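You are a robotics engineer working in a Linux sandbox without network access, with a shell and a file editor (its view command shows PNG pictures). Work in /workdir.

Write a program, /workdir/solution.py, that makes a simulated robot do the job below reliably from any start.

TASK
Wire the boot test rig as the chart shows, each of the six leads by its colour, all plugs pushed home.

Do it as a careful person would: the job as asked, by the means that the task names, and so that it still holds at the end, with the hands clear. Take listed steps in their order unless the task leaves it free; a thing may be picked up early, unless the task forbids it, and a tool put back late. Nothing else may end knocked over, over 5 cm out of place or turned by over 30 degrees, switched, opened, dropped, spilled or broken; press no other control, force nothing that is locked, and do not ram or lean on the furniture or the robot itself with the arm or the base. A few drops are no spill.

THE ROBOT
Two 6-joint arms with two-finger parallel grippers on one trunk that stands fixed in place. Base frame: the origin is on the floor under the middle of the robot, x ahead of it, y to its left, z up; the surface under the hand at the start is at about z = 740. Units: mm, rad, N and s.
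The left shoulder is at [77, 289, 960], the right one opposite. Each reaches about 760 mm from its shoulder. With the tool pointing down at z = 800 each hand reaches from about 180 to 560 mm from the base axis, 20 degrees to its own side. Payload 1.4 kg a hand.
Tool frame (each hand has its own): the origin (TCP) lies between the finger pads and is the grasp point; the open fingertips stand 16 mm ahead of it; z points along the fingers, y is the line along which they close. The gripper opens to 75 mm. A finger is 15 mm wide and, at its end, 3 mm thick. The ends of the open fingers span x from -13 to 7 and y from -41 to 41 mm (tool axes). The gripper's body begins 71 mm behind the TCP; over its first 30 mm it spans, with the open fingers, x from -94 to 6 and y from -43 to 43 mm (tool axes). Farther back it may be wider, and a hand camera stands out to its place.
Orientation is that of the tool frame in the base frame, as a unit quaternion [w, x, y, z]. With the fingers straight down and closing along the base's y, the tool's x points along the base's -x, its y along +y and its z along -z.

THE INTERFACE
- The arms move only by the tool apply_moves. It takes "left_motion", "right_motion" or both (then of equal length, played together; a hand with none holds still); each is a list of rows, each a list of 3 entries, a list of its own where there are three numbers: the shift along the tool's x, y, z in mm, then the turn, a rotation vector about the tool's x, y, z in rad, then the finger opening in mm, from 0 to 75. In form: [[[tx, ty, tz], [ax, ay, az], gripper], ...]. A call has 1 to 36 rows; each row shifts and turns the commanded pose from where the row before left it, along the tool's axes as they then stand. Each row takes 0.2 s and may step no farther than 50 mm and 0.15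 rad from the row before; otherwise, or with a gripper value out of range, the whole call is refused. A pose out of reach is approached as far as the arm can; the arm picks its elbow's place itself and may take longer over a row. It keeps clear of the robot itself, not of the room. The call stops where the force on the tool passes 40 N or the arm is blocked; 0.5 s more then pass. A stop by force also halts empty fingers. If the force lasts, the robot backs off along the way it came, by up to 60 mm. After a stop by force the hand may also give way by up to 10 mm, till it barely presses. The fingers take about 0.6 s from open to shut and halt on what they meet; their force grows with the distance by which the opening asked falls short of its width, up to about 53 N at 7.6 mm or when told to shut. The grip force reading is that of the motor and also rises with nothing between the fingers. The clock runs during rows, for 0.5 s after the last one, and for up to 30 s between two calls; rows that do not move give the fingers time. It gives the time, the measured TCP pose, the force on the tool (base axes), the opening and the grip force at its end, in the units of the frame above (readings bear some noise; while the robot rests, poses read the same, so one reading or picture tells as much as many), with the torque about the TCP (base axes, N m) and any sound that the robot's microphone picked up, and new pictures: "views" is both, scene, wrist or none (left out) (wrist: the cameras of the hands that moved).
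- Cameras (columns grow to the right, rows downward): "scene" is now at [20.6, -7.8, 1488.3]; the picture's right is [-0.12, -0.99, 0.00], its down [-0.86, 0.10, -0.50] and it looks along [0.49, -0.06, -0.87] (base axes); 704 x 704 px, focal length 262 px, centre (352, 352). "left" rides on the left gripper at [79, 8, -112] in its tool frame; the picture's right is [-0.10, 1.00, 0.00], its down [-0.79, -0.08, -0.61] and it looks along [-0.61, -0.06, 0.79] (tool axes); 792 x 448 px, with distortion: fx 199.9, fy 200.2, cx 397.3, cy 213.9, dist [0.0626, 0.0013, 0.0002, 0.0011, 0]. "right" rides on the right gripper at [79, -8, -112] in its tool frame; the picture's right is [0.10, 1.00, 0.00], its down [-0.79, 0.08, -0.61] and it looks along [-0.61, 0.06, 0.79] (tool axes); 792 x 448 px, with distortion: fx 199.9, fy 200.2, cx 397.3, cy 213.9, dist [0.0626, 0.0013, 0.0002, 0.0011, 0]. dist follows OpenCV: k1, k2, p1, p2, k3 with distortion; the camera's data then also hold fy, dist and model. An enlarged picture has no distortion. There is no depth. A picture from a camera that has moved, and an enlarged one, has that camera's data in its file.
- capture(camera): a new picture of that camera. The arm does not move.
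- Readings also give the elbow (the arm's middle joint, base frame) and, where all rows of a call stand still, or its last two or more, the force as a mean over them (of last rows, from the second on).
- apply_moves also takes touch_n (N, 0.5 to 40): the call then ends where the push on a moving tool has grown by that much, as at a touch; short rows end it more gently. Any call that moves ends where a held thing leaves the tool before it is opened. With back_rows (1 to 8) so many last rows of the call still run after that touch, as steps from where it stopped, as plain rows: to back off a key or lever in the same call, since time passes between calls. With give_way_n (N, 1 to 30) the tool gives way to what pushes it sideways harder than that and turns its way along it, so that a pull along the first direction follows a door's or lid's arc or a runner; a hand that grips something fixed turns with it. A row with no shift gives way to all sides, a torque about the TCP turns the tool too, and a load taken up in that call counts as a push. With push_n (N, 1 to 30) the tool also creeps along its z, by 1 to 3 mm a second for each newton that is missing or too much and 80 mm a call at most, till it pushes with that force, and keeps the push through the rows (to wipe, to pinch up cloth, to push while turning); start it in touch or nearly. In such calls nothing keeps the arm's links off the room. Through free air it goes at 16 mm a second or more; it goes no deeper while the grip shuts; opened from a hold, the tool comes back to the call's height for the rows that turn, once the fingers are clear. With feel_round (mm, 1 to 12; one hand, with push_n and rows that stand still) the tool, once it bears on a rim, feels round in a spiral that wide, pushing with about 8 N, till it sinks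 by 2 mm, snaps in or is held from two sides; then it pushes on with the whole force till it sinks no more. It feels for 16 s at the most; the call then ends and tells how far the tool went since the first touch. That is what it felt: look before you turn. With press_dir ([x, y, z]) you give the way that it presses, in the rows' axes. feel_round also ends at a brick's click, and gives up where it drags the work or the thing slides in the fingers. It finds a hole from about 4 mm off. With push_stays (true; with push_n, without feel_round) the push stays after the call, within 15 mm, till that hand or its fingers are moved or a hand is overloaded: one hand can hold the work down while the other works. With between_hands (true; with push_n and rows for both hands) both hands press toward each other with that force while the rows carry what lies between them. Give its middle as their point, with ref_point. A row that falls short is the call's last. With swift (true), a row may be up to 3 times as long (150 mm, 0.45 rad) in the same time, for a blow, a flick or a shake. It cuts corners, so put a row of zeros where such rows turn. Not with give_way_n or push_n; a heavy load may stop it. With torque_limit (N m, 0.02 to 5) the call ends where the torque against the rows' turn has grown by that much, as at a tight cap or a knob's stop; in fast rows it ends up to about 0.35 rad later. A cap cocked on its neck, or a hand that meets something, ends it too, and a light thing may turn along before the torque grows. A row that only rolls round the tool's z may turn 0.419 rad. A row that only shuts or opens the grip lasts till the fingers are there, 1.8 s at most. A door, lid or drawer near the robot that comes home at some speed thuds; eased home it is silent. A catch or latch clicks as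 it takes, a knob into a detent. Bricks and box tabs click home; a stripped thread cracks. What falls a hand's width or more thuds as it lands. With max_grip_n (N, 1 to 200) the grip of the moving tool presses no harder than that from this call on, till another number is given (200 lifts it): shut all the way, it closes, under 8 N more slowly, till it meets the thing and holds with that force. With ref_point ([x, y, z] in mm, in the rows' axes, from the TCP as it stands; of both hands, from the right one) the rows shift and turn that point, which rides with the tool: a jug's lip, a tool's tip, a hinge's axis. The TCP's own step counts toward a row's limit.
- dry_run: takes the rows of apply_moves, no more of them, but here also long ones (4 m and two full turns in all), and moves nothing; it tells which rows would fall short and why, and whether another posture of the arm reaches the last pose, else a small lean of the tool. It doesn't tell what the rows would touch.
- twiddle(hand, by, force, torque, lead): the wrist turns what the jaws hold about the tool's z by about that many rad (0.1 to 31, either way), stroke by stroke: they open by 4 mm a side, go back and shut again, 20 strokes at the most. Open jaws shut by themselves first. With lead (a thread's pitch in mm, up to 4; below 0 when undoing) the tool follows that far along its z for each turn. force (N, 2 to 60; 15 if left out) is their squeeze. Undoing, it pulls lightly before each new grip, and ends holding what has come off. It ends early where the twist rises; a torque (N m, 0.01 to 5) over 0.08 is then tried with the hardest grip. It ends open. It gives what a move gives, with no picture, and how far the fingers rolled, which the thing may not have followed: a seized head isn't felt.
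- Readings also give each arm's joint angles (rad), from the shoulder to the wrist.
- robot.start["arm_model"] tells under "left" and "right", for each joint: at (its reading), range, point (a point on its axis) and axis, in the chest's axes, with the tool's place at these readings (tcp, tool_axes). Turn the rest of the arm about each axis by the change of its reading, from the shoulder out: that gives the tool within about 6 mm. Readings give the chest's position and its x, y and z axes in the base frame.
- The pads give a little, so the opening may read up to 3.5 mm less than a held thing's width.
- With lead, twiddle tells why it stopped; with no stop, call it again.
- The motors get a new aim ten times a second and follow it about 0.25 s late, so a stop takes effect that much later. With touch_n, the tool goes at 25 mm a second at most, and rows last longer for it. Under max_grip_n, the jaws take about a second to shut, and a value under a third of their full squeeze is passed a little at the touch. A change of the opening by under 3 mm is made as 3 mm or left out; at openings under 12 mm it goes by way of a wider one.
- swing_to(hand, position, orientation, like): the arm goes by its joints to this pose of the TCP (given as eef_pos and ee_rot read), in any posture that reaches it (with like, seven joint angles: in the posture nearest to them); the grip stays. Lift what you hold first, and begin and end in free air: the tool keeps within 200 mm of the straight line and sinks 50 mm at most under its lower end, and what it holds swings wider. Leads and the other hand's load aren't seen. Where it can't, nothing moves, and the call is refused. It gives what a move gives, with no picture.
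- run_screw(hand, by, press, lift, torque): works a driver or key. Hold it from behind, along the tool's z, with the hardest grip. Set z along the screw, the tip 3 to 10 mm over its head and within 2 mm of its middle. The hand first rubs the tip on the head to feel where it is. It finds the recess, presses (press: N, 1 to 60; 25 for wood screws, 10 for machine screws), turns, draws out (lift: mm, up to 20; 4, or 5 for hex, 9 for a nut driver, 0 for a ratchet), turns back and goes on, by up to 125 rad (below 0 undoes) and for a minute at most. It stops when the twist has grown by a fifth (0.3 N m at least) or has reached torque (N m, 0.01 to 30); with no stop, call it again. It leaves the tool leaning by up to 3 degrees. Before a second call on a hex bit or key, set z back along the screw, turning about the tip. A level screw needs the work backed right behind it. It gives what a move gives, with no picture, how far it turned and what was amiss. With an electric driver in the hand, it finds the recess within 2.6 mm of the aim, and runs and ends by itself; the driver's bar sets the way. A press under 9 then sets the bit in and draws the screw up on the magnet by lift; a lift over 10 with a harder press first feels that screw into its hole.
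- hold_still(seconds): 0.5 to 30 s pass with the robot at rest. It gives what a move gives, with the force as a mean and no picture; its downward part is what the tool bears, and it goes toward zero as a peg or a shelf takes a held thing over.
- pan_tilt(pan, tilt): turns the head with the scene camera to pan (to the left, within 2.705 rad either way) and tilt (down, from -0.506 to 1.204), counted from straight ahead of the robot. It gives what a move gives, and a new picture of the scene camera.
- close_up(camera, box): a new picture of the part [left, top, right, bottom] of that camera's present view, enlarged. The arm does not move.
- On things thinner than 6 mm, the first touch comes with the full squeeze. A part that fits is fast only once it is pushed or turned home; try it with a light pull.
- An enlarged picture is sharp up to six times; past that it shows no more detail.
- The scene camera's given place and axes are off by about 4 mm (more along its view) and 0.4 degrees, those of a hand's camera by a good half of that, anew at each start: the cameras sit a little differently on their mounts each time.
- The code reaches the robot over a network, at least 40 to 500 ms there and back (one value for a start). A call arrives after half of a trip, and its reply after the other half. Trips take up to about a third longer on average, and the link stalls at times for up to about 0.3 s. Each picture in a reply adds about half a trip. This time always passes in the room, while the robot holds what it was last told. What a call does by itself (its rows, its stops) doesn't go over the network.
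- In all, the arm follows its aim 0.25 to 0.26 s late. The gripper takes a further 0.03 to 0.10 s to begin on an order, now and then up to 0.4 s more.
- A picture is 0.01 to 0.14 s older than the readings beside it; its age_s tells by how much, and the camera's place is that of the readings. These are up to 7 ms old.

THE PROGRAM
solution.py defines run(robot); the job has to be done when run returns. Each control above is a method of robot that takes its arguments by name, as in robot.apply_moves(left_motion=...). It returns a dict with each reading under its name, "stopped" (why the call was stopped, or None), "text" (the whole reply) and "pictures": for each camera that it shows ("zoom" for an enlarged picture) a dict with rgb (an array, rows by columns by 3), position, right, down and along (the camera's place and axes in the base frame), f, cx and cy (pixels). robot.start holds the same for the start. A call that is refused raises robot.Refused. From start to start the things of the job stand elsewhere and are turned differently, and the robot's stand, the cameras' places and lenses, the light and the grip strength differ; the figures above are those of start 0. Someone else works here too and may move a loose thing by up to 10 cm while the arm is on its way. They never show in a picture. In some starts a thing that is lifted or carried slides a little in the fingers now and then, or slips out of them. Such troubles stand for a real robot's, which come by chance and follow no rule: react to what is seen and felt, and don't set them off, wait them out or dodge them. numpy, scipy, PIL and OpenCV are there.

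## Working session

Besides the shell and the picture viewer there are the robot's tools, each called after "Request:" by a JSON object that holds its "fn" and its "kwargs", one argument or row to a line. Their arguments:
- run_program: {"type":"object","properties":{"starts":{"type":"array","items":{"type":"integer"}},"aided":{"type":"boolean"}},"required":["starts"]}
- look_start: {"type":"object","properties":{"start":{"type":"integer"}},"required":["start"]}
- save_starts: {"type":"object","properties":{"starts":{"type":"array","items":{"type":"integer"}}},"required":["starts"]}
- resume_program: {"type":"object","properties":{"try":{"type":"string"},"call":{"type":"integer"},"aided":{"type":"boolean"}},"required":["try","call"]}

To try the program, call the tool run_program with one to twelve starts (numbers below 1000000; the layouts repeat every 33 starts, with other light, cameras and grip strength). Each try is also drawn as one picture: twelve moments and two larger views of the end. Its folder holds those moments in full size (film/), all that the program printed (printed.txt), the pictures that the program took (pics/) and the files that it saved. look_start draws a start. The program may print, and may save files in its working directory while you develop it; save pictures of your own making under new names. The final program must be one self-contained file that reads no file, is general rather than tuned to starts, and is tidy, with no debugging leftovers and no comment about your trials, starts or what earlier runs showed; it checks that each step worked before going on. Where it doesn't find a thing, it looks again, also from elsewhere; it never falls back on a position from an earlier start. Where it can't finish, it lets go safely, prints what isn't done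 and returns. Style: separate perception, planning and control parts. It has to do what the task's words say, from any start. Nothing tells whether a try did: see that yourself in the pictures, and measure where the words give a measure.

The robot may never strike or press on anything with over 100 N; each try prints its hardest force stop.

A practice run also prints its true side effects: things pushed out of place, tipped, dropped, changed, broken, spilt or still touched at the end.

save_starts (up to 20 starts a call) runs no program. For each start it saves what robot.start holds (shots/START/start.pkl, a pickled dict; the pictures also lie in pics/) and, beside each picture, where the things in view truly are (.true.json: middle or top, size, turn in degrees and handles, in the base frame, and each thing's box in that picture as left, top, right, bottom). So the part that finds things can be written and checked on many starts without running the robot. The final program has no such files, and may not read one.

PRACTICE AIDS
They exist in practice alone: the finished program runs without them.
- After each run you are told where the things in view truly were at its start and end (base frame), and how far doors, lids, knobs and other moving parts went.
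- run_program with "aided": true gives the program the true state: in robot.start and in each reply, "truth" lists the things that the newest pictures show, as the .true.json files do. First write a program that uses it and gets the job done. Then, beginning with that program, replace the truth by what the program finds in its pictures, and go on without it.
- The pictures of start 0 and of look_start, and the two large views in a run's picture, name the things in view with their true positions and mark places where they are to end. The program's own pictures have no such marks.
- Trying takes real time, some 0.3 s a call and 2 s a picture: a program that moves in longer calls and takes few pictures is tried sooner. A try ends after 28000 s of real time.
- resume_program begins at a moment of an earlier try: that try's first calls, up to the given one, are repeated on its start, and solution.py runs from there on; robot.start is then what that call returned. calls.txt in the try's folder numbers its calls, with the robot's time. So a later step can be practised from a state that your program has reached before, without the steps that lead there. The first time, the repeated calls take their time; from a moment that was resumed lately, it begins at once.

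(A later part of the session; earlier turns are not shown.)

Request:
{"fn": "run_program", "kwargs": {
  "starts": [121,122,123,124,125,127,128,129,130,131,132,152]
}}

```text
start 121: the program ran to its end; ended at 767 s after 372 calls; force stops 0; side effects: none; picture: runs/030_start121/film.png
truly, at the start (base frame, mm): red lead middle [258.0, 320.0, 742.0]; red plug middle [333.0, 383.0, 746.0], turned -68.0 degrees; red plug middle [356.0, 327.0, 746.0], turned -68.0 degrees; black lead middle [382.0, 323.0, 742.0]; black plug middle [480.0, 329.0, 746.0], turned -104.0 degrees; black plug middle [466.0, 271.0, 746.0], turned -104.0 degrees; yellow lead middle [331.0, 131.0, 742.0]; yellow plug middle [428.0, 118.0, 746.0], turned -115.0 degrees; yellow plug middle [402.0, 64.0, 746.0], turned -115.0 degrees; white lead middle [361.0, -89.0, 744.0]; white plug middle [426.0, -20.0, 746.0], turned -62.0 degrees; white plug middle [455.0, -72.0, 746.0], turned -61.0 degrees; blue lead middle [320.0, -107.0, 743.0]; blue plug middle [414.0, -124.0, 745.0], turned -118.0 degrees; blue plug middle [385.0, -177.0, 744.0], turned -119.0 degrees; green lead middle [418.0, -392.0, 742.0]
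truly, at the end (base frame, mm): red lead middle [444.0, 339.0, 757.0]; red plug middle [532.0, 405.0, 774.0], turned -90.0 degrees; red plug middle [532.0, 274.0, 774.0], turned -90.0 degrees; black lead middle [456.0, 257.0, 758.0]; black plug middle [532.0, 355.0, 774.0], turned -90.0 degrees; black plug middle [532.0, 158.0, 774.0], turned -90.0 degrees; yellow lead middle [443.0, 168.0, 758.0]; yellow plug middle [532.0, 226.0, 774.0], turned -90.0 degrees; yellow plug middle [532.0, 110.0, 774.0], turned -90.0 degrees; white lead middle [452.0, -3.0, 764.0]; white plug middle [529.0, 61.0, 774.0], turned -89.0 degrees; white plug middle [529.0, -3.0, 774.0], turned -90.0 degrees; blue lead middle [445.0, -112.0, 758.0]; blue plug middle [528.0, -55.0, 774.0], turned -90.0 degrees; blue plug middle [528.0, -185.0, 774.0], turned -91.0 degrees; green lead middle [448.0, -190.0, 761.0]
All twelve plugs are home.

start 122: the program ran to its end; ended at 883 s after 367 calls; force stops 0; side effects: none; picture: runs/030_start122/film.png
truly, at the start (base frame, mm): red lead middle [333.0, 386.0, 742.0]; red plug middle [430.0, 372.0, 746.0], turned -116.0 degrees; red plug middle [404.0, 318.0, 746.0], turned -116.0 degrees; black lead middle [322.0, 204.0, 742.0]; black plug middle [415.0, 236.0, 746.0], turned -89.0 degrees; black plug middle [416.0, 176.0, 746.0], turned -89.0 degrees; yellow lead middle [371.0, 93.0, 742.0]; yellow plug middle [469.0, 94.0, 746.0], turned -107.0 degrees; yellow plug middle [451.0, 37.0, 746.0], turned -107.0 degrees; white lead middle [336.0, -90.0, 742.0]; white plug middle [428.0, -66.0, 746.0], turned -94.0 degrees; white plug middle [424.0, -125.0, 746.0], turned -94.0 degrees; blue lead middle [394.0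, -204.0, 742.0]; blue plug middle [485.0, -195.0, 744.0], turned -97.0 degrees; blue plug middle [478.0, -254.0, 744.0], turned -97.0 degrees; green lead middle [318.0, -306.0, 742.0]
truly, at the end (base frame, mm): red lead middle [444.0, 289.0, 760.0]; red plug middle [532.0, 355.0, 774.0], turned -90.0 degrees; red plug middle [532.0, 224.0, 774.0], turned -90.0 degrees; black lead middle [454.0, 208.0, 762.0]; black plug middle [532.0, 305.0, 774.0], turned -90.0 degrees; black plug middle [532.0, 108.0, 774.0], turned -90.0 degrees; yellow lead middle [443.0, 117.0, 757.0]; yellow plug middle [532.0, 176.0, 774.0], turned -90.0 degrees; yellow plug middle [532.0, 60.0, 774.0], turned -90.0 degrees; white lead middle [441.0, -23.0, 756.0]; white plug middle [529.0, 12.0, 774.0], turned -90.0 degrees; white plug middle [529.0, -53.0, 774.0], turned -90.0 degrees; blue lead middle [444.0, -164.0, 758.0]; blue plug middle [528.0, -105.0, 774.0], turned -90.0 degrees; blue plug middle [528.0, -235.0, 774.0], turned -90.0 degrees; green lead middle [448.0, -241.0, 762.0]
All twelve plugs are home.

start 123: the program ran to its end; ended at 821 s after 364 calls; force stops 0; side effects: none; picture: runs/030_start123/film.png
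truly, at the start (base frame, mm): red lead middle [240.0, 339.0, 742.0]; red plug middle [335.0, 315.0, 746.0], turned -122.0 degrees; red plug middle [303.0, 264.0, 746.0], turned -122.0 degrees; black lead middle [343.0, 200.0, 742.0]; black plug middle [442.0, 205.0, 746.0], turned -105.0 degrees; black plug middle [426.0, 147.0, 746.0], turned -105.0 degrees; yellow lead middle [274.0, 49.0, 742.0]; yellow plug middle [356.0, 102.0, 746.0], turned -74.0 degrees; yellow plug middle [372.0, 45.0, 746.0], turned -74.0 degrees; white lead middle [325.0, -108.0, 743.0]; white plug middle [408.0, -61.0, 746.0], turned -80.0 degrees; white plug middle [420.0, -121.0, 746.0], turned -79.0 degrees; blue lead middle [298.0, -153.0, 743.0]; blue plug middle [392.0, -171.0, 745.0], turned -121.0 degrees; blue plug middle [362.0, -224.0, 744.0], turned -118.0 degrees; green lead middle [284.0, -390.0, 742.0]
truly, at the end (base frame, mm): red lead middle [394.0, 290.0, 757.0]; red plug middle [482.0, 355.0, 774.0], turned -90.0 degrees; red plug middle [482.0, 224.0, 774.0], turned -90.0 degrees; black lead middle [405.0, 206.0, 759.0]; black plug middle [482.0, 305.0, 774.0], turned -90.0 degrees; black plug middle [482.0, 108.0, 774.0], turned -90.0 degrees; yellow lead middle [393.0, 117.0, 758.0]; yellow plug middle [482.0, 176.0, 774.0], turned -90.0 degrees; yellow plug middle [482.0, 60.0, 774.0], turned -90.0 degrees; white lead middle [397.0, -46.0, 762.0]; white plug middle [479.0, 12.0, 774.0], turned -90.0 degrees; white plug middle [479.0, -53.0, 774.0], turned -89.0 degrees; blue lead middle [399.0, -152.0, 759.0]; blue plug middle [478.0, -105.0, 774.0], turned -91.0 degrees; blue plug middle [478.0, -235.0, 774.0], turned -90.0 degrees; green lead middle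 [398.0, -241.0, 761.0]
All twelve plugs are home.

start 124: the program ran to its end; ended at 758 s after 352 calls; force stops 0; side effects: none; picture: runs/030_start124/film.png
truly, at the start (base frame, mm): red lead middle [276.0, 493.0, 742.0]; red plug middle [371.0, 471.0, 746.0], turned -121.0 degrees; red plug middle [340.0, 420.0, 746.0], turned -121.0 degrees; black lead middle [343.0, 312.0, 742.0]; black plug middle [421.0, 372.0, 746.0], turned -70.0 degrees; black plug middle [441.0, 315.0, 746.0], turned -70.0 degrees; yellow lead middle [307.0, 218.0, 742.0]; yellow plug middle [399.0, 251.0, 746.0], turned -87.0 degrees; yellow plug middle [401.0, 191.0, 746.0], turned -87.0 degrees; white lead middle [343.0, -52.0, 742.0]; white plug middle [407.0, -31.0, 746.0], turned -63.0 degrees; white plug middle [435.0, -85.0, 746.0], turned -63.0 degrees; blue lead middle [253.0, -103.0, 742.0]; blue plug middle [342.0, -69.0, 744.0], turned -88.0 degrees; blue plug middle [345.0, -129.0, 744.0], turned -88.0 degrees; green lead middle [266.0, -182.0, 742.0]
truly, at the end (base frame, mm): red lead middle [394.0, 389.0, 759.0]; red plug middle [482.0, 455.0, 774.0], turned -90.0 degrees; red plug middle [482.0, 324.0, 774.0], turned -90.0 degrees; black lead middle [404.0, 307.0, 762.0]; black plug middle [482.0, 405.0, 774.0], turned -90.0 degrees; black plug middle [482.0, 208.0, 774.0], turned -90.0 degrees; yellow lead middle [393.0, 217.0, 757.0]; yellow plug middle [482.0, 276.0, 774.0], turned -90.0 degrees; yellow plug middle [482.0, 160.0, 774.0], turned -90.0 degrees; white lead middle [411.0, 118.0, 758.0]; white plug middle [479.0, 112.0, 774.0], turned -91.0 degrees; white plug middle [479.0, 47.0, 774.0], turned -90.0 degrees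; blue lead middle [394.0, -70.0, 758.0]; blue plug middle [478.0, -5.0, 774.0], turned -90.0 degrees; blue plug middle [478.0, -135.0, 774.0], turned -90.0 degrees; green lead middle [398.0, -141.0, 761.0]
All twelve plugs are home.

start 125: the program ran to its end; ended at 767 s after 349 calls; force stops 0; side effects: none; picture: runs/030_start125/film.png
truly, at the start (base frame, mm): red lead middle [353.0, 360.0, 742.0]; red plug middle [450.0, 348.0, 746.0], turned -115.0 degrees; red plug middle [425.0, 293.0, 746.0], turned -115.0 degrees; black lead middle [329.0, 167.0, 742.0]; black plug middle [417.0, 211.0, 746.0], turned -81.0 degrees; black plug middle [426.0, 151.0, 746.0], turned -81.0 degrees; yellow lead middle [316.0, 80.0, 742.0]; yellow plug middle [414.0, 82.0, 746.0], turned -106.0 degrees; yellow plug middle [397.0, 25.0, 746.0], turned -106.0 degrees; white lead middle [388.0, -14.0, 742.0]; white plug middle [483.0, -7.0, 746.0], turned -104.0 degrees; white plug middle [468.0, -66.0, 746.0], turned -104.0 degrees; blue lead middle [331.0, -202.0, 742.0]; blue plug middle [416.0, -158.0, 744.0], turned -81.0 degrees; blue plug middle [425.0, -218.0, 744.0], turned -81.0 degrees; green lead middle [391.0, -368.0, 742.0]
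truly, at the end (base frame, mm): red lead middle [444.0, 289.0, 757.0]; red plug middle [532.0, 355.0, 774.0], turned -90.0 degrees; red plug middle [532.0, 224.0, 774.0], turned -90.0 degrees; black lead middle [454.0, 206.0, 762.0]; black plug middle [532.0, 305.0, 774.0], turned -90.0 degrees; black plug middle [532.0, 108.0, 774.0], turned -90.0 degrees; yellow lead middle [443.0, 119.0, 759.0]; yellow plug middle [532.0, 176.0, 774.0], turned -90.0 degrees; yellow plug middle [532.0, 60.0, 774.0], turned -91.0 degrees; white lead middle [440.0, -21.0, 758.0]; white plug middle [529.0, 12.0, 774.0], turned -90.0 degrees; white plug middle [529.0, -53.0, 774.0], turned -90.0 degrees; blue lead middle [444.0, -170.0, 758.0]; blue plug middle [528.0, -105.0, 774.0], turned -90.0 degrees; blue plug middle [528.0, -235.0, 774.0], turned -90.0 degrees; green lead middle [448.0, -241.0, 761.0]
All twelve plugs are home.

start 127: the program ran to its end; ended at 773 s after 358 calls; force stops 0; side effects: none; picture: runs/030_start127/film.png
truly, at the start (base frame, mm): red lead middle [383.0, 402.0, 742.0]; red plug middle [478.0, 377.0, 746.0], turned -122.0 degrees; red plug middle [445.0, 327.0, 746.0], turned -122.0 degrees; black lead middle [292.0, 275.0, 743.0]; black plug middle [388.0, 249.0, 746.0], turned -123.0 degrees; black plug middle [354.0, 199.0, 746.0], turned -122.0 degrees; yellow lead middle [369.0, 213.0, 742.0]; yellow plug middle [467.0, 211.0, 746.0], turned -108.0 degrees; yellow plug middle [449.0, 154.0, 746.0], turned -108.0 degrees; white lead middle [402.0, -92.0, 742.0]; white plug middle [495.0, -72.0, 746.0], turned -96.0 degrees; white plug middle [489.0, -131.0, 746.0], turned -96.0 degrees; blue lead middle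 [317.0, -148.0, 742.0]; blue plug middle [412.0, -140.0, 744.0], turned -103.0 degrees; blue plug middle [398.0, -198.0, 744.0], turned -103.0 degrees; green lead middle [385.0, -316.0, 742.0]
truly, at the end (base frame, mm): red lead middle [445.0, 339.0, 757.0]; red plug middle [532.0, 405.0, 774.0], turned -90.0 degrees; red plug middle [532.0, 274.0, 774.0], turned -90.0 degrees; black lead middle [454.0, 256.0, 763.0]; black plug middle [532.0, 355.0, 774.0], turned -90.0 degrees; black plug middle [532.0, 158.0, 774.0], turned -90.0 degrees; yellow lead middle [443.0, 167.0, 757.0]; yellow plug middle [532.0, 226.0, 774.0], turned -90.0 degrees; yellow plug middle [532.0, 110.0, 774.0], turned -90.0 degrees; white lead middle [460.0, 60.0, 761.0]; white plug middle [529.0, 62.0, 774.0], turned -90.0 degrees; white plug middle [529.0, -3.0, 774.0], turned -90.0 degrees; blue lead middle [444.0, -120.0, 758.0]; blue plug middle [528.0, -55.0, 774.0], turned -90.0 degrees; blue plug middle [528.0, -185.0, 774.0], turned -90.0 degrees; green lead middle [448.0, -190.0, 761.0]
All twelve plugs are home.

start 128: the program ran to its end; ended at 798 s after 368 calls; force stops 0; side effects: none; picture: runs/030_start128/film.png
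truly, at the start (base frame, mm): red lead middle [312.0, 356.0, 742.0]; red plug middle [408.0, 337.0, 746.0], turned -119.0 degrees; red plug middle [379.0, 284.0, 746.0], turned -119.0 degrees; black lead middle [368.0, 220.0, 742.0]; black plug middle [466.0, 233.0, 746.0], turned -95.0 degrees; black plug middle [454.0, 179.0, 746.0], turned -101.0 degrees; yellow lead middle [361.0, 121.0, 742.0]; yellow plug middle [457.0, 102.0, 746.0], turned -118.0 degrees; yellow plug middle [429.0, 49.0, 746.0], turned -118.0 degrees; white lead middle [399.0, -128.0, 742.0]; white plug middle [483.0, -82.0, 746.0], turned -80.0 degrees; white plug middle [493.0, -141.0, 746.0], turned -80.0 degrees; blue lead middle [322.0, -158.0, 743.0]; blue plug middle [412.0, -126.0, 745.0], turned -89.0 degrees; blue plug middle [413.0, -187.0, 744.0], turned -89.0 degrees; green lead middle [391.0, -379.0, 742.0]
truly, at the end (base frame, mm): red lead middle [445.0, 289.0, 757.0]; red plug middle [532.0, 355.0, 774.0], turned -90.0 degrees; red plug middle [532.0, 224.0, 774.0], turned -90.0 degrees; black lead middle [456.0, 207.0, 761.0]; black plug middle [532.0, 305.0, 774.0], turned -90.0 degrees; black plug middle [532.0, 108.0, 774.0], turned -90.0 degrees; yellow lead middle [443.0, 118.0, 758.0]; yellow plug middle [532.0, 176.0, 774.0], turned -90.0 degrees; yellow plug middle [532.0, 60.0, 774.0], turned -90.0 degrees; white lead middle [440.0, -22.0, 758.0]; white plug middle [529.0, 12.0, 774.0], turned -90.0 degrees; white plug middle [529.0, -53.0, 774.0], turned -90.0 degrees; blue lead middle [444.0, -170.0, 758.0]; blue plug middle [528.0, -105.0, 774.0], turned -90.0 degrees; blue plug middle [528.0, -235.0, 774.0], turned -90.0 degrees; green lead middle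 [448.0, -240.0, 761.0]
All twelve plugs are home.

start 129: the program ran to its end; ended at 827 s after 411 calls; force stops 0; side effects: none; picture: runs/030_start129/film.png
truly, at the start (base frame, mm): red lead middle [294.0, 297.0, 742.0]; red plug middle [390.0, 279.0, 746.0], turned -119.0 degrees; red plug middle [361.0, 226.0, 746.0], turned -119.0 degrees; black lead middle [387.0, 144.0, 742.0]; black plug middle [486.0, 144.0, 746.0], turned -108.0 degrees; black plug middle [467.0, 87.0, 746.0], turned -108.0 degrees; yellow lead middle [397.0, 2.0, 742.0]; yellow plug middle [493.0, 21.0, 746.0], turned -96.0 degrees; yellow plug middle [487.0, -39.0, 746.0], turned -96.0 degrees; white lead middle [324.0, -143.0, 743.0]; white plug middle [415.0, -114.0, 746.0], turned -91.0 degrees; white plug middle [414.0, -175.0, 746.0], turned -90.0 degrees; blue lead middle [396.0, -194.0, 742.0]; blue plug middle [488.0, -172.0, 744.0], turned -95.0 degrees; blue plug middle [483.0, -232.0, 744.0], turned -95.0 degrees; green lead middle [382.0, -273.0, 742.0]
truly, at the end (base frame, mm): red lead middle [444.0, 239.0, 758.0]; red plug middle [532.0, 305.0, 774.0], turned -90.0 degrees; red plug middle [532.0, 174.0, 774.0], turned -90.0 degrees; black lead middle [455.0, 157.0, 759.0]; black plug middle [532.0, 255.0, 774.0], turned -90.0 degrees; black plug middle [532.0, 58.0, 774.0], turned -90.0 degrees; yellow lead middle [443.0, 68.0, 758.0]; yellow plug middle [532.0, 126.0, 774.0], turned -90.0 degrees; yellow plug middle [532.0, 10.0, 774.0], turned -90.0 degrees; white lead middle [440.0, -71.0, 759.0]; white plug middle [529.0, -39.0, 774.0], turned -89.0 degrees; white plug middle [529.0, -103.0, 774.0], turned -90.0 degrees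; blue lead middle [444.0, -220.0, 758.0]; blue plug middle [528.0, -155.0, 774.0], turned -89.0 degrees; blue plug middle [528.0, -285.0, 774.0], turned -90.0 degrees; green lead middle [448.0, -291.0, 762.0]
The right hand stops: the fingers don't hold the plug alone.
The right hand doesn't get clear: stopped in row 4 (right hand): the held thing left the tool; the commanded pose is now the measured one.
The right hand stops: stopped in row 4 (right hand): the held thing left the tool; the commanded pose is now the measured one.
All twelve plugs are home.

start 130: the program ran to its end; ended at 724 s after 350 calls; force stops 0; side effects: none; picture: runs/030_start130/film.png
truly, at the start (base frame, mm): red lead middle [286.0, 344.0, 742.0]; red plug middle [383.0, 327.0, 746.0], turned -118.0 degrees; red plug middle [355.0, 274.0, 746.0], turned -118.0 degrees; black lead middle [357.0, 162.0, 742.0]; black plug middle [438.0, 218.0, 746.0], turned -74.0 degrees; black plug middle [455.0, 160.0, 746.0], turned -74.0 degrees; yellow lead middle [309.0, 33.0, 744.0]; yellow plug middle [401.0, 61.0, 746.0], turned -88.0 degrees; yellow plug middle [403.0, 10.0, 746.0], turned -89.0 degrees; white lead middle [329.0, -37.0, 742.0]; white plug middle [425.0, -42.0, 746.0], turned -112.0 degrees; white plug middle [402.0, -98.0, 746.0], turned -112.0 degrees; blue lead middle [379.0, -192.0, 742.0]; blue plug middle [463.0, -149.0, 744.0], turned -81.0 degrees; blue plug middle [472.0, -208.0, 744.0], turned -81.0 degrees; green lead middle [324.0, -335.0, 742.0]
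truly, at the end (base frame, mm): red lead middle [444.0, 289.0, 758.0]; red plug middle [532.0, 355.0, 774.0], turned -90.0 degrees; red plug middle [532.0, 224.0, 774.0], turned -90.0 degrees; black lead middle [456.0, 207.0, 758.0]; black plug middle [532.0, 305.0, 774.0], turned -90.0 degrees; black plug middle [532.0, 108.0, 774.0], turned -90.0 degrees; yellow lead middle [443.0, 117.0, 758.0]; yellow plug middle [532.0, 176.0, 774.0], turned -90.0 degrees; yellow plug middle [532.0, 60.0, 774.0], turned -90.0 degrees; white lead middle [440.0, -21.0, 758.0]; white plug middle [529.0, 12.0, 774.0], turned -90.0 degrees; white plug middle [529.0, -53.0, 774.0], turned -90.0 degrees; blue lead middle [444.0, -170.0, 758.0]; blue plug middle [528.0, -105.0, 774.0], turned -90.0 degrees; blue plug middle [528.0, -235.0, 774.0], turned -91.0 degrees; green lead middle [448.0, -241.0, 761.0]
All twelve plugs are home.

start 131: the program ran to its end; ended at 776 s after 361 calls; force stops 0; side effects: none; picture: runs/030_start131/film.png
truly, at the start (base frame, mm): red lead middle [359.0, 344.0, 742.0]; red plug middle [456.0, 360.0, 746.0], turned -99.0 degrees; red plug middle [446.0, 300.0, 746.0], turned -99.0 degrees; black lead middle [344.0, 190.0, 742.0]; black plug middle [442.0, 195.0, 746.0], turned -105.0 degrees; black plug middle [426.0, 137.0, 746.0], turned -105.0 degrees; yellow lead middle [324.0, 25.0, 744.0]; yellow plug middle [404.0, 81.0, 746.0], turned -72.0 degrees; yellow plug middle [423.0, 24.0, 746.0], turned -73.0 degrees; white lead middle [403.0, 7.0, 742.0]; white plug middle [495.0, 32.0, 746.0], turned -94.0 degrees; white plug middle [491.0, -28.0, 746.0], turned -94.0 degrees; blue lead middle [391.0,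 -163.0, 742.0]; blue plug middle [486.0, -172.0, 744.0], turned -114.0 degrees; blue plug middle [462.0, -227.0, 744.0], turned -114.0 degrees; green lead middle [398.0, -337.0, 742.0]
truly, at the end (base frame, mm): red lead middle [444.0, 289.0, 757.0]; red plug middle [532.0, 355.0, 774.0], turned -90.0 degrees; red plug middle [532.0, 224.0, 774.0], turned -90.0 degrees; black lead middle [454.0, 206.0, 762.0]; black plug middle [532.0, 305.0, 774.0], turned -90.0 degrees; black plug middle [532.0, 108.0, 774.0], turned -90.0 degrees; yellow lead middle [443.0, 119.0, 759.0]; yellow plug middle [532.0, 176.0, 774.0], turned -90.0 degrees; yellow plug middle [532.0, 60.0, 774.0], turned -90.0 degrees; white lead middle [440.0, -21.0, 758.0]; white plug middle [529.0, 12.0, 774.0], turned -91.0 degrees; white plug middle [529.0, -53.0, 774.0], turned -89.0 degrees; blue lead middle [444.0, -170.0, 758.0]; blue plug middle [528.0, -105.0, 774.0], turned -90.0 degrees; blue plug middle [528.0, -235.0, 774.0], turned -90.0 degrees; green lead middle [448.0, -240.0, 761.0]
All twelve plugs are home.

start 132: the program ran to its end; ended at 996 s after 445 calls; force stops 0; side effects: none; picture: runs/030_start132/film.png
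truly, at the start (base frame, mm): red lead middle [319.0, 253.0, 744.0]; red plug middle [395.0, 315.0, 746.0], turned -68.0 degrees; red plug middle [417.0, 259.0, 746.0], turned -70.0 degrees; black lead middle [295.0, 204.0, 743.0]; black plug middle [394.0, 197.0, 746.0], turned -110.0 degrees; black plug middle [372.0, 142.0, 746.0], turned -112.0 degrees; yellow lead middle [337.0, 38.0, 742.0]; yellow plug middle [433.0, 58.0, 746.0], turned -96.0 degrees; yellow plug middle [427.0, -2.0, 746.0], turned -96.0 degrees; white lead middle [336.0, -83.0, 742.0]; white plug middle [424.0, -46.0, 746.0], turned -86.0 degrees; white plug middle [428.0, -106.0, 746.0], turned -86.0 degrees; blue lead middle [270.0, -268.0, 742.0]; blue plug middle [354.0, -223.0, 744.0], turned -80.0 degrees; blue plug middle [365.0, -282.0, 744.0], turned -80.0 degrees; green lead middle [290.0, -416.0, 742.0]
truly, at the end (base frame, mm): red lead middle [395.0, 246.0, 760.0]; red plug middle [482.0, 305.0, 774.0], turned -90.0 degrees; red plug middle [482.0, 174.0, 774.0], turned -90.0 degrees; black lead middle [434.0, 162.0, 774.0]; black plug middle [482.0, 58.0, 774.0], turned -90.0 degrees; black plug middle [482.0, 255.0, 774.0], turned -90.0 degrees; yellow lead middle [430.0, 118.0, 775.0]; yellow plug middle [482.0, 126.0, 774.0], turned -90.0 degrees; yellow plug middle [482.0, 10.0, 774.0], turned -91.0 degrees; white lead middle [390.0, -72.0, 758.0]; white plug middle [479.0, -38.0, 774.0], turned -90.0 degrees; white plug middle [479.0, -103.0, 774.0], turned -90.0 degrees; blue lead middle [394.0, -220.0, 758.0]; blue plug middle [478.0, -155.0, 774.0], turned -90.0 degrees; blue plug middle [478.0, -285.0, 774.0], turned -90.0 degrees; green lead middle [398.0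, -291.0, 761.0]
The left hand stops: the lead is caught.
All twelve plugs are home.

start 152: the program ran to its end; ended at 715 s after 350 calls; force stops 0; side effects: none; picture: runs/030_start152/film.png
truly, at the start (base frame, mm): red lead middle [315.0, 291.0, 742.0]; red plug middle [386.0, 358.0, 746.0], turned -64.0 degrees; red plug middle [412.0, 304.0, 746.0], turned -64.0 degrees; black lead middle [350.0, 141.0, 742.0]; black plug middle [428.0, 200.0, 746.0], turned -71.0 degrees; black plug middle [448.0, 143.0, 746.0], turned -71.0 degrees; yellow lead middle [356.0, -1.0, 744.0]; yellow plug middle [431.0, 76.0, 746.0], turned -57.0 degrees; yellow plug middle [441.0, 16.0, 746.0], turned -54.0 degrees; white lead middle [392.0, -64.0, 743.0]; white plug middle [475.0, -38.0, 746.0], turned -95.0 degrees; white plug middle [490.0, -88.0, 746.0], turned -89.0 degrees; blue lead middle [375.0, -189.0, 744.0]; blue plug middle [454.0, -131.0, 744.0], turned -73.0 degrees; blue plug middle [466.0, -189.0, 744.0], turned -70.0 degrees; green lead middle [384.0, -263.0, 744.0]
truly, at the end (base frame, mm): red lead middle [444.0, 289.0, 758.0]; red plug middle [532.0, 355.0, 774.0], turned -90.0 degrees; red plug middle [532.0, 224.0, 774.0], turned -90.0 degrees; black lead middle [457.0, 206.0, 756.0]; black plug middle [532.0, 305.0, 774.0], turned -90.0 degrees; black plug middle [532.0, 108.0, 774.0], turned -90.0 degrees; yellow lead middle [446.0, 100.0, 761.0]; yellow plug middle [532.0, 176.0, 774.0], turned -90.0 degrees; yellow plug middle [532.0, 60.0, 774.0], turned -90.0 degrees; white lead middle [446.0, 1.0, 759.0]; white plug middle [529.0, 12.0, 774.0], turned -90.0 degrees; white plug middle [529.0, -53.0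, 774.0], turned -90.0 degrees; blue lead middle [444.0, -170.0, 759.0]; blue plug middle [528.0, -105.0, 774.0], turned -90.0 degrees; blue plug middle [528.0, -235.0, 774.0], turned -90.0 degrees; green lead middle [449.0, -241.0, 759.0]
All twelve plugs are home.
```

View /workdir/runs/030_start129/film.png

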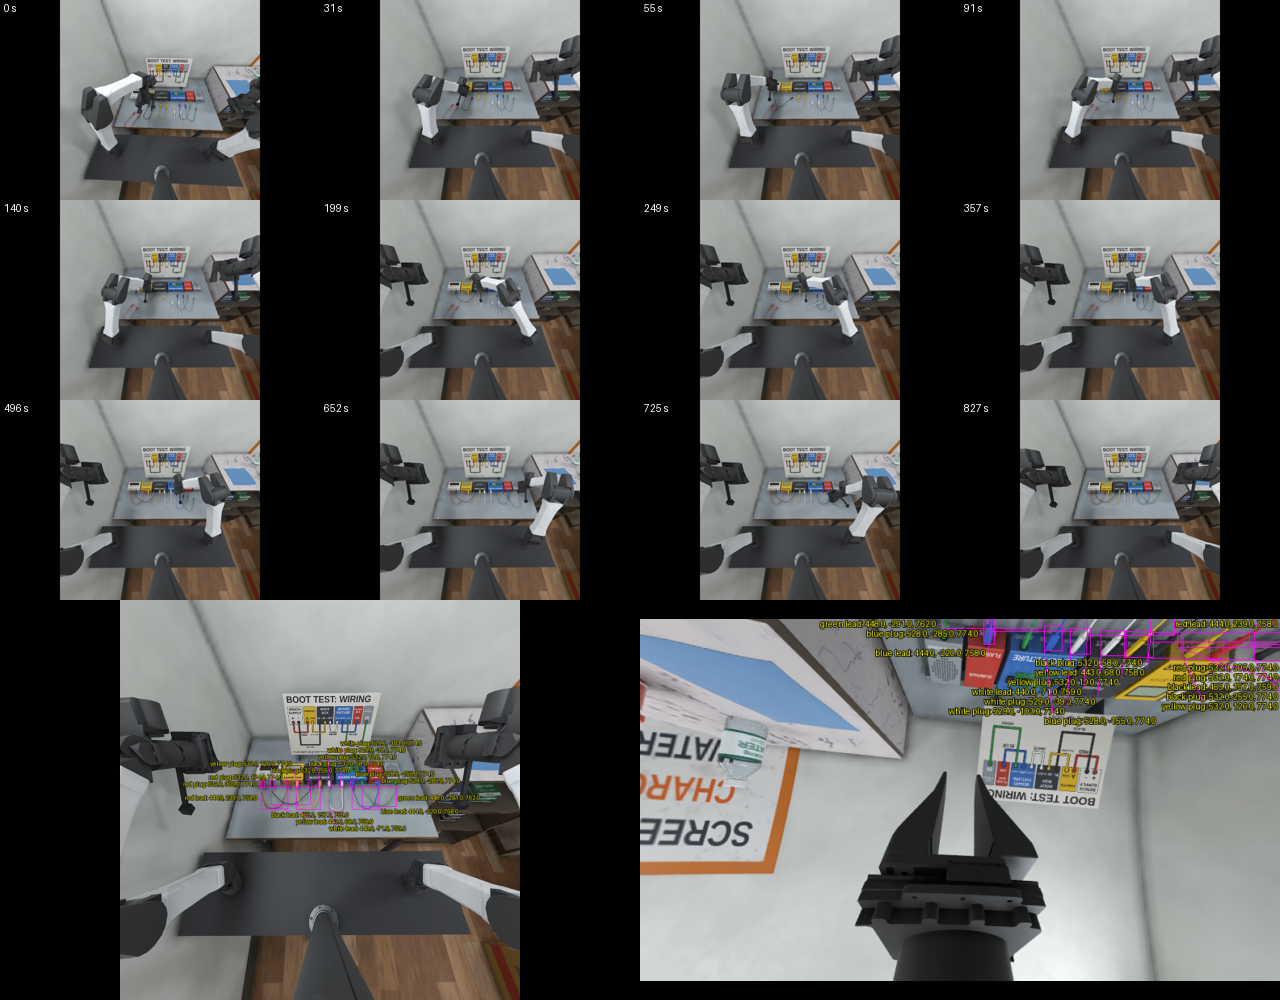

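View /workdir/runs/030_start132/film.png

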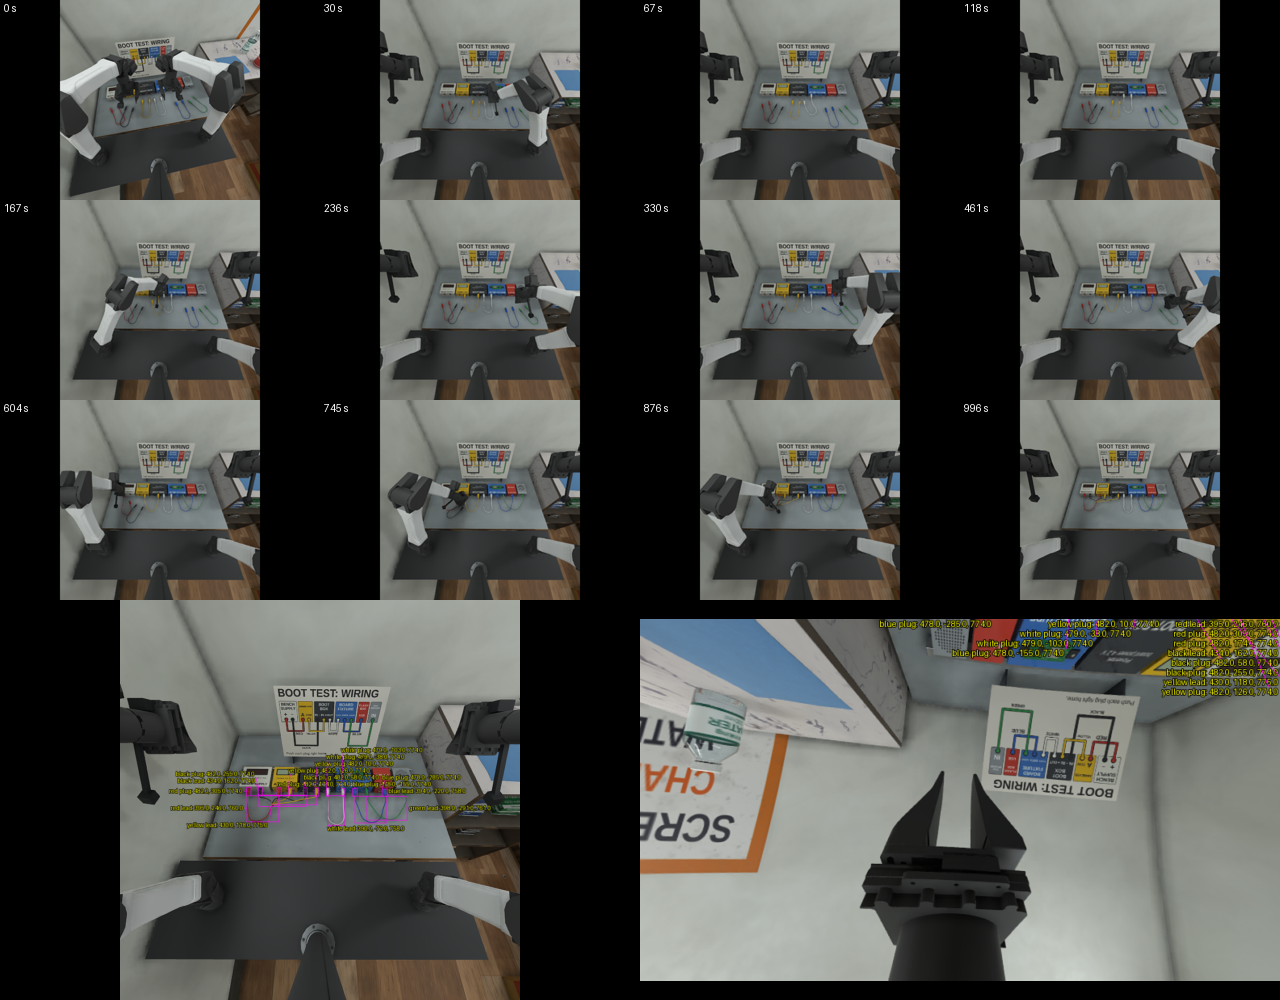

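```bash
cd /workdir && ls -la solution.py && wc -l solution.py && python3 -m py_compile solution.py && echo compiled && grep -nE "open\(|pickle|imwrite|imread|truth|np\.load|np\.save" solution.py; for d in runs/030_start*; do echo "== $d"; cat $d/printed.txt | tail -n 12; done
```

```text
-rw-r--r-- 1 agent agent 82066 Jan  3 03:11 solution.py
1766 solution.py
compiled
== runs/030_start121
All twelve plugs are home.
== runs/030_start122
All twelve plugs are home.
== runs/030_start123
All twelve plugs are home.
== runs/030_start124
All twelve plugs are home.
== runs/030_start125
All twelve plugs are home.
== runs/030_start127
All twelve plugs are home.
== runs/030_start128
All twelve plugs are home.
== runs/030_start129
The right hand stops: the fingers don't hold the plug alone.
The right hand doesn't get clear: stopped in row 4 (right hand): the held thing left the tool; the commanded pose is now the measured one.
The right hand stops: stopped in row 4 (right hand): the held thing left the tool; the commanded pose is now the measured one.
All twelve plugs are home.
== runs/030_start130
All twelve plugs are home.
== runs/030_start131
All twelve plugs are home.
== runs/030_start132
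The left hand stops: the lead is caught.
All twelve plugs are home.
== runs/030_start152
All twelve plugs are home.
```

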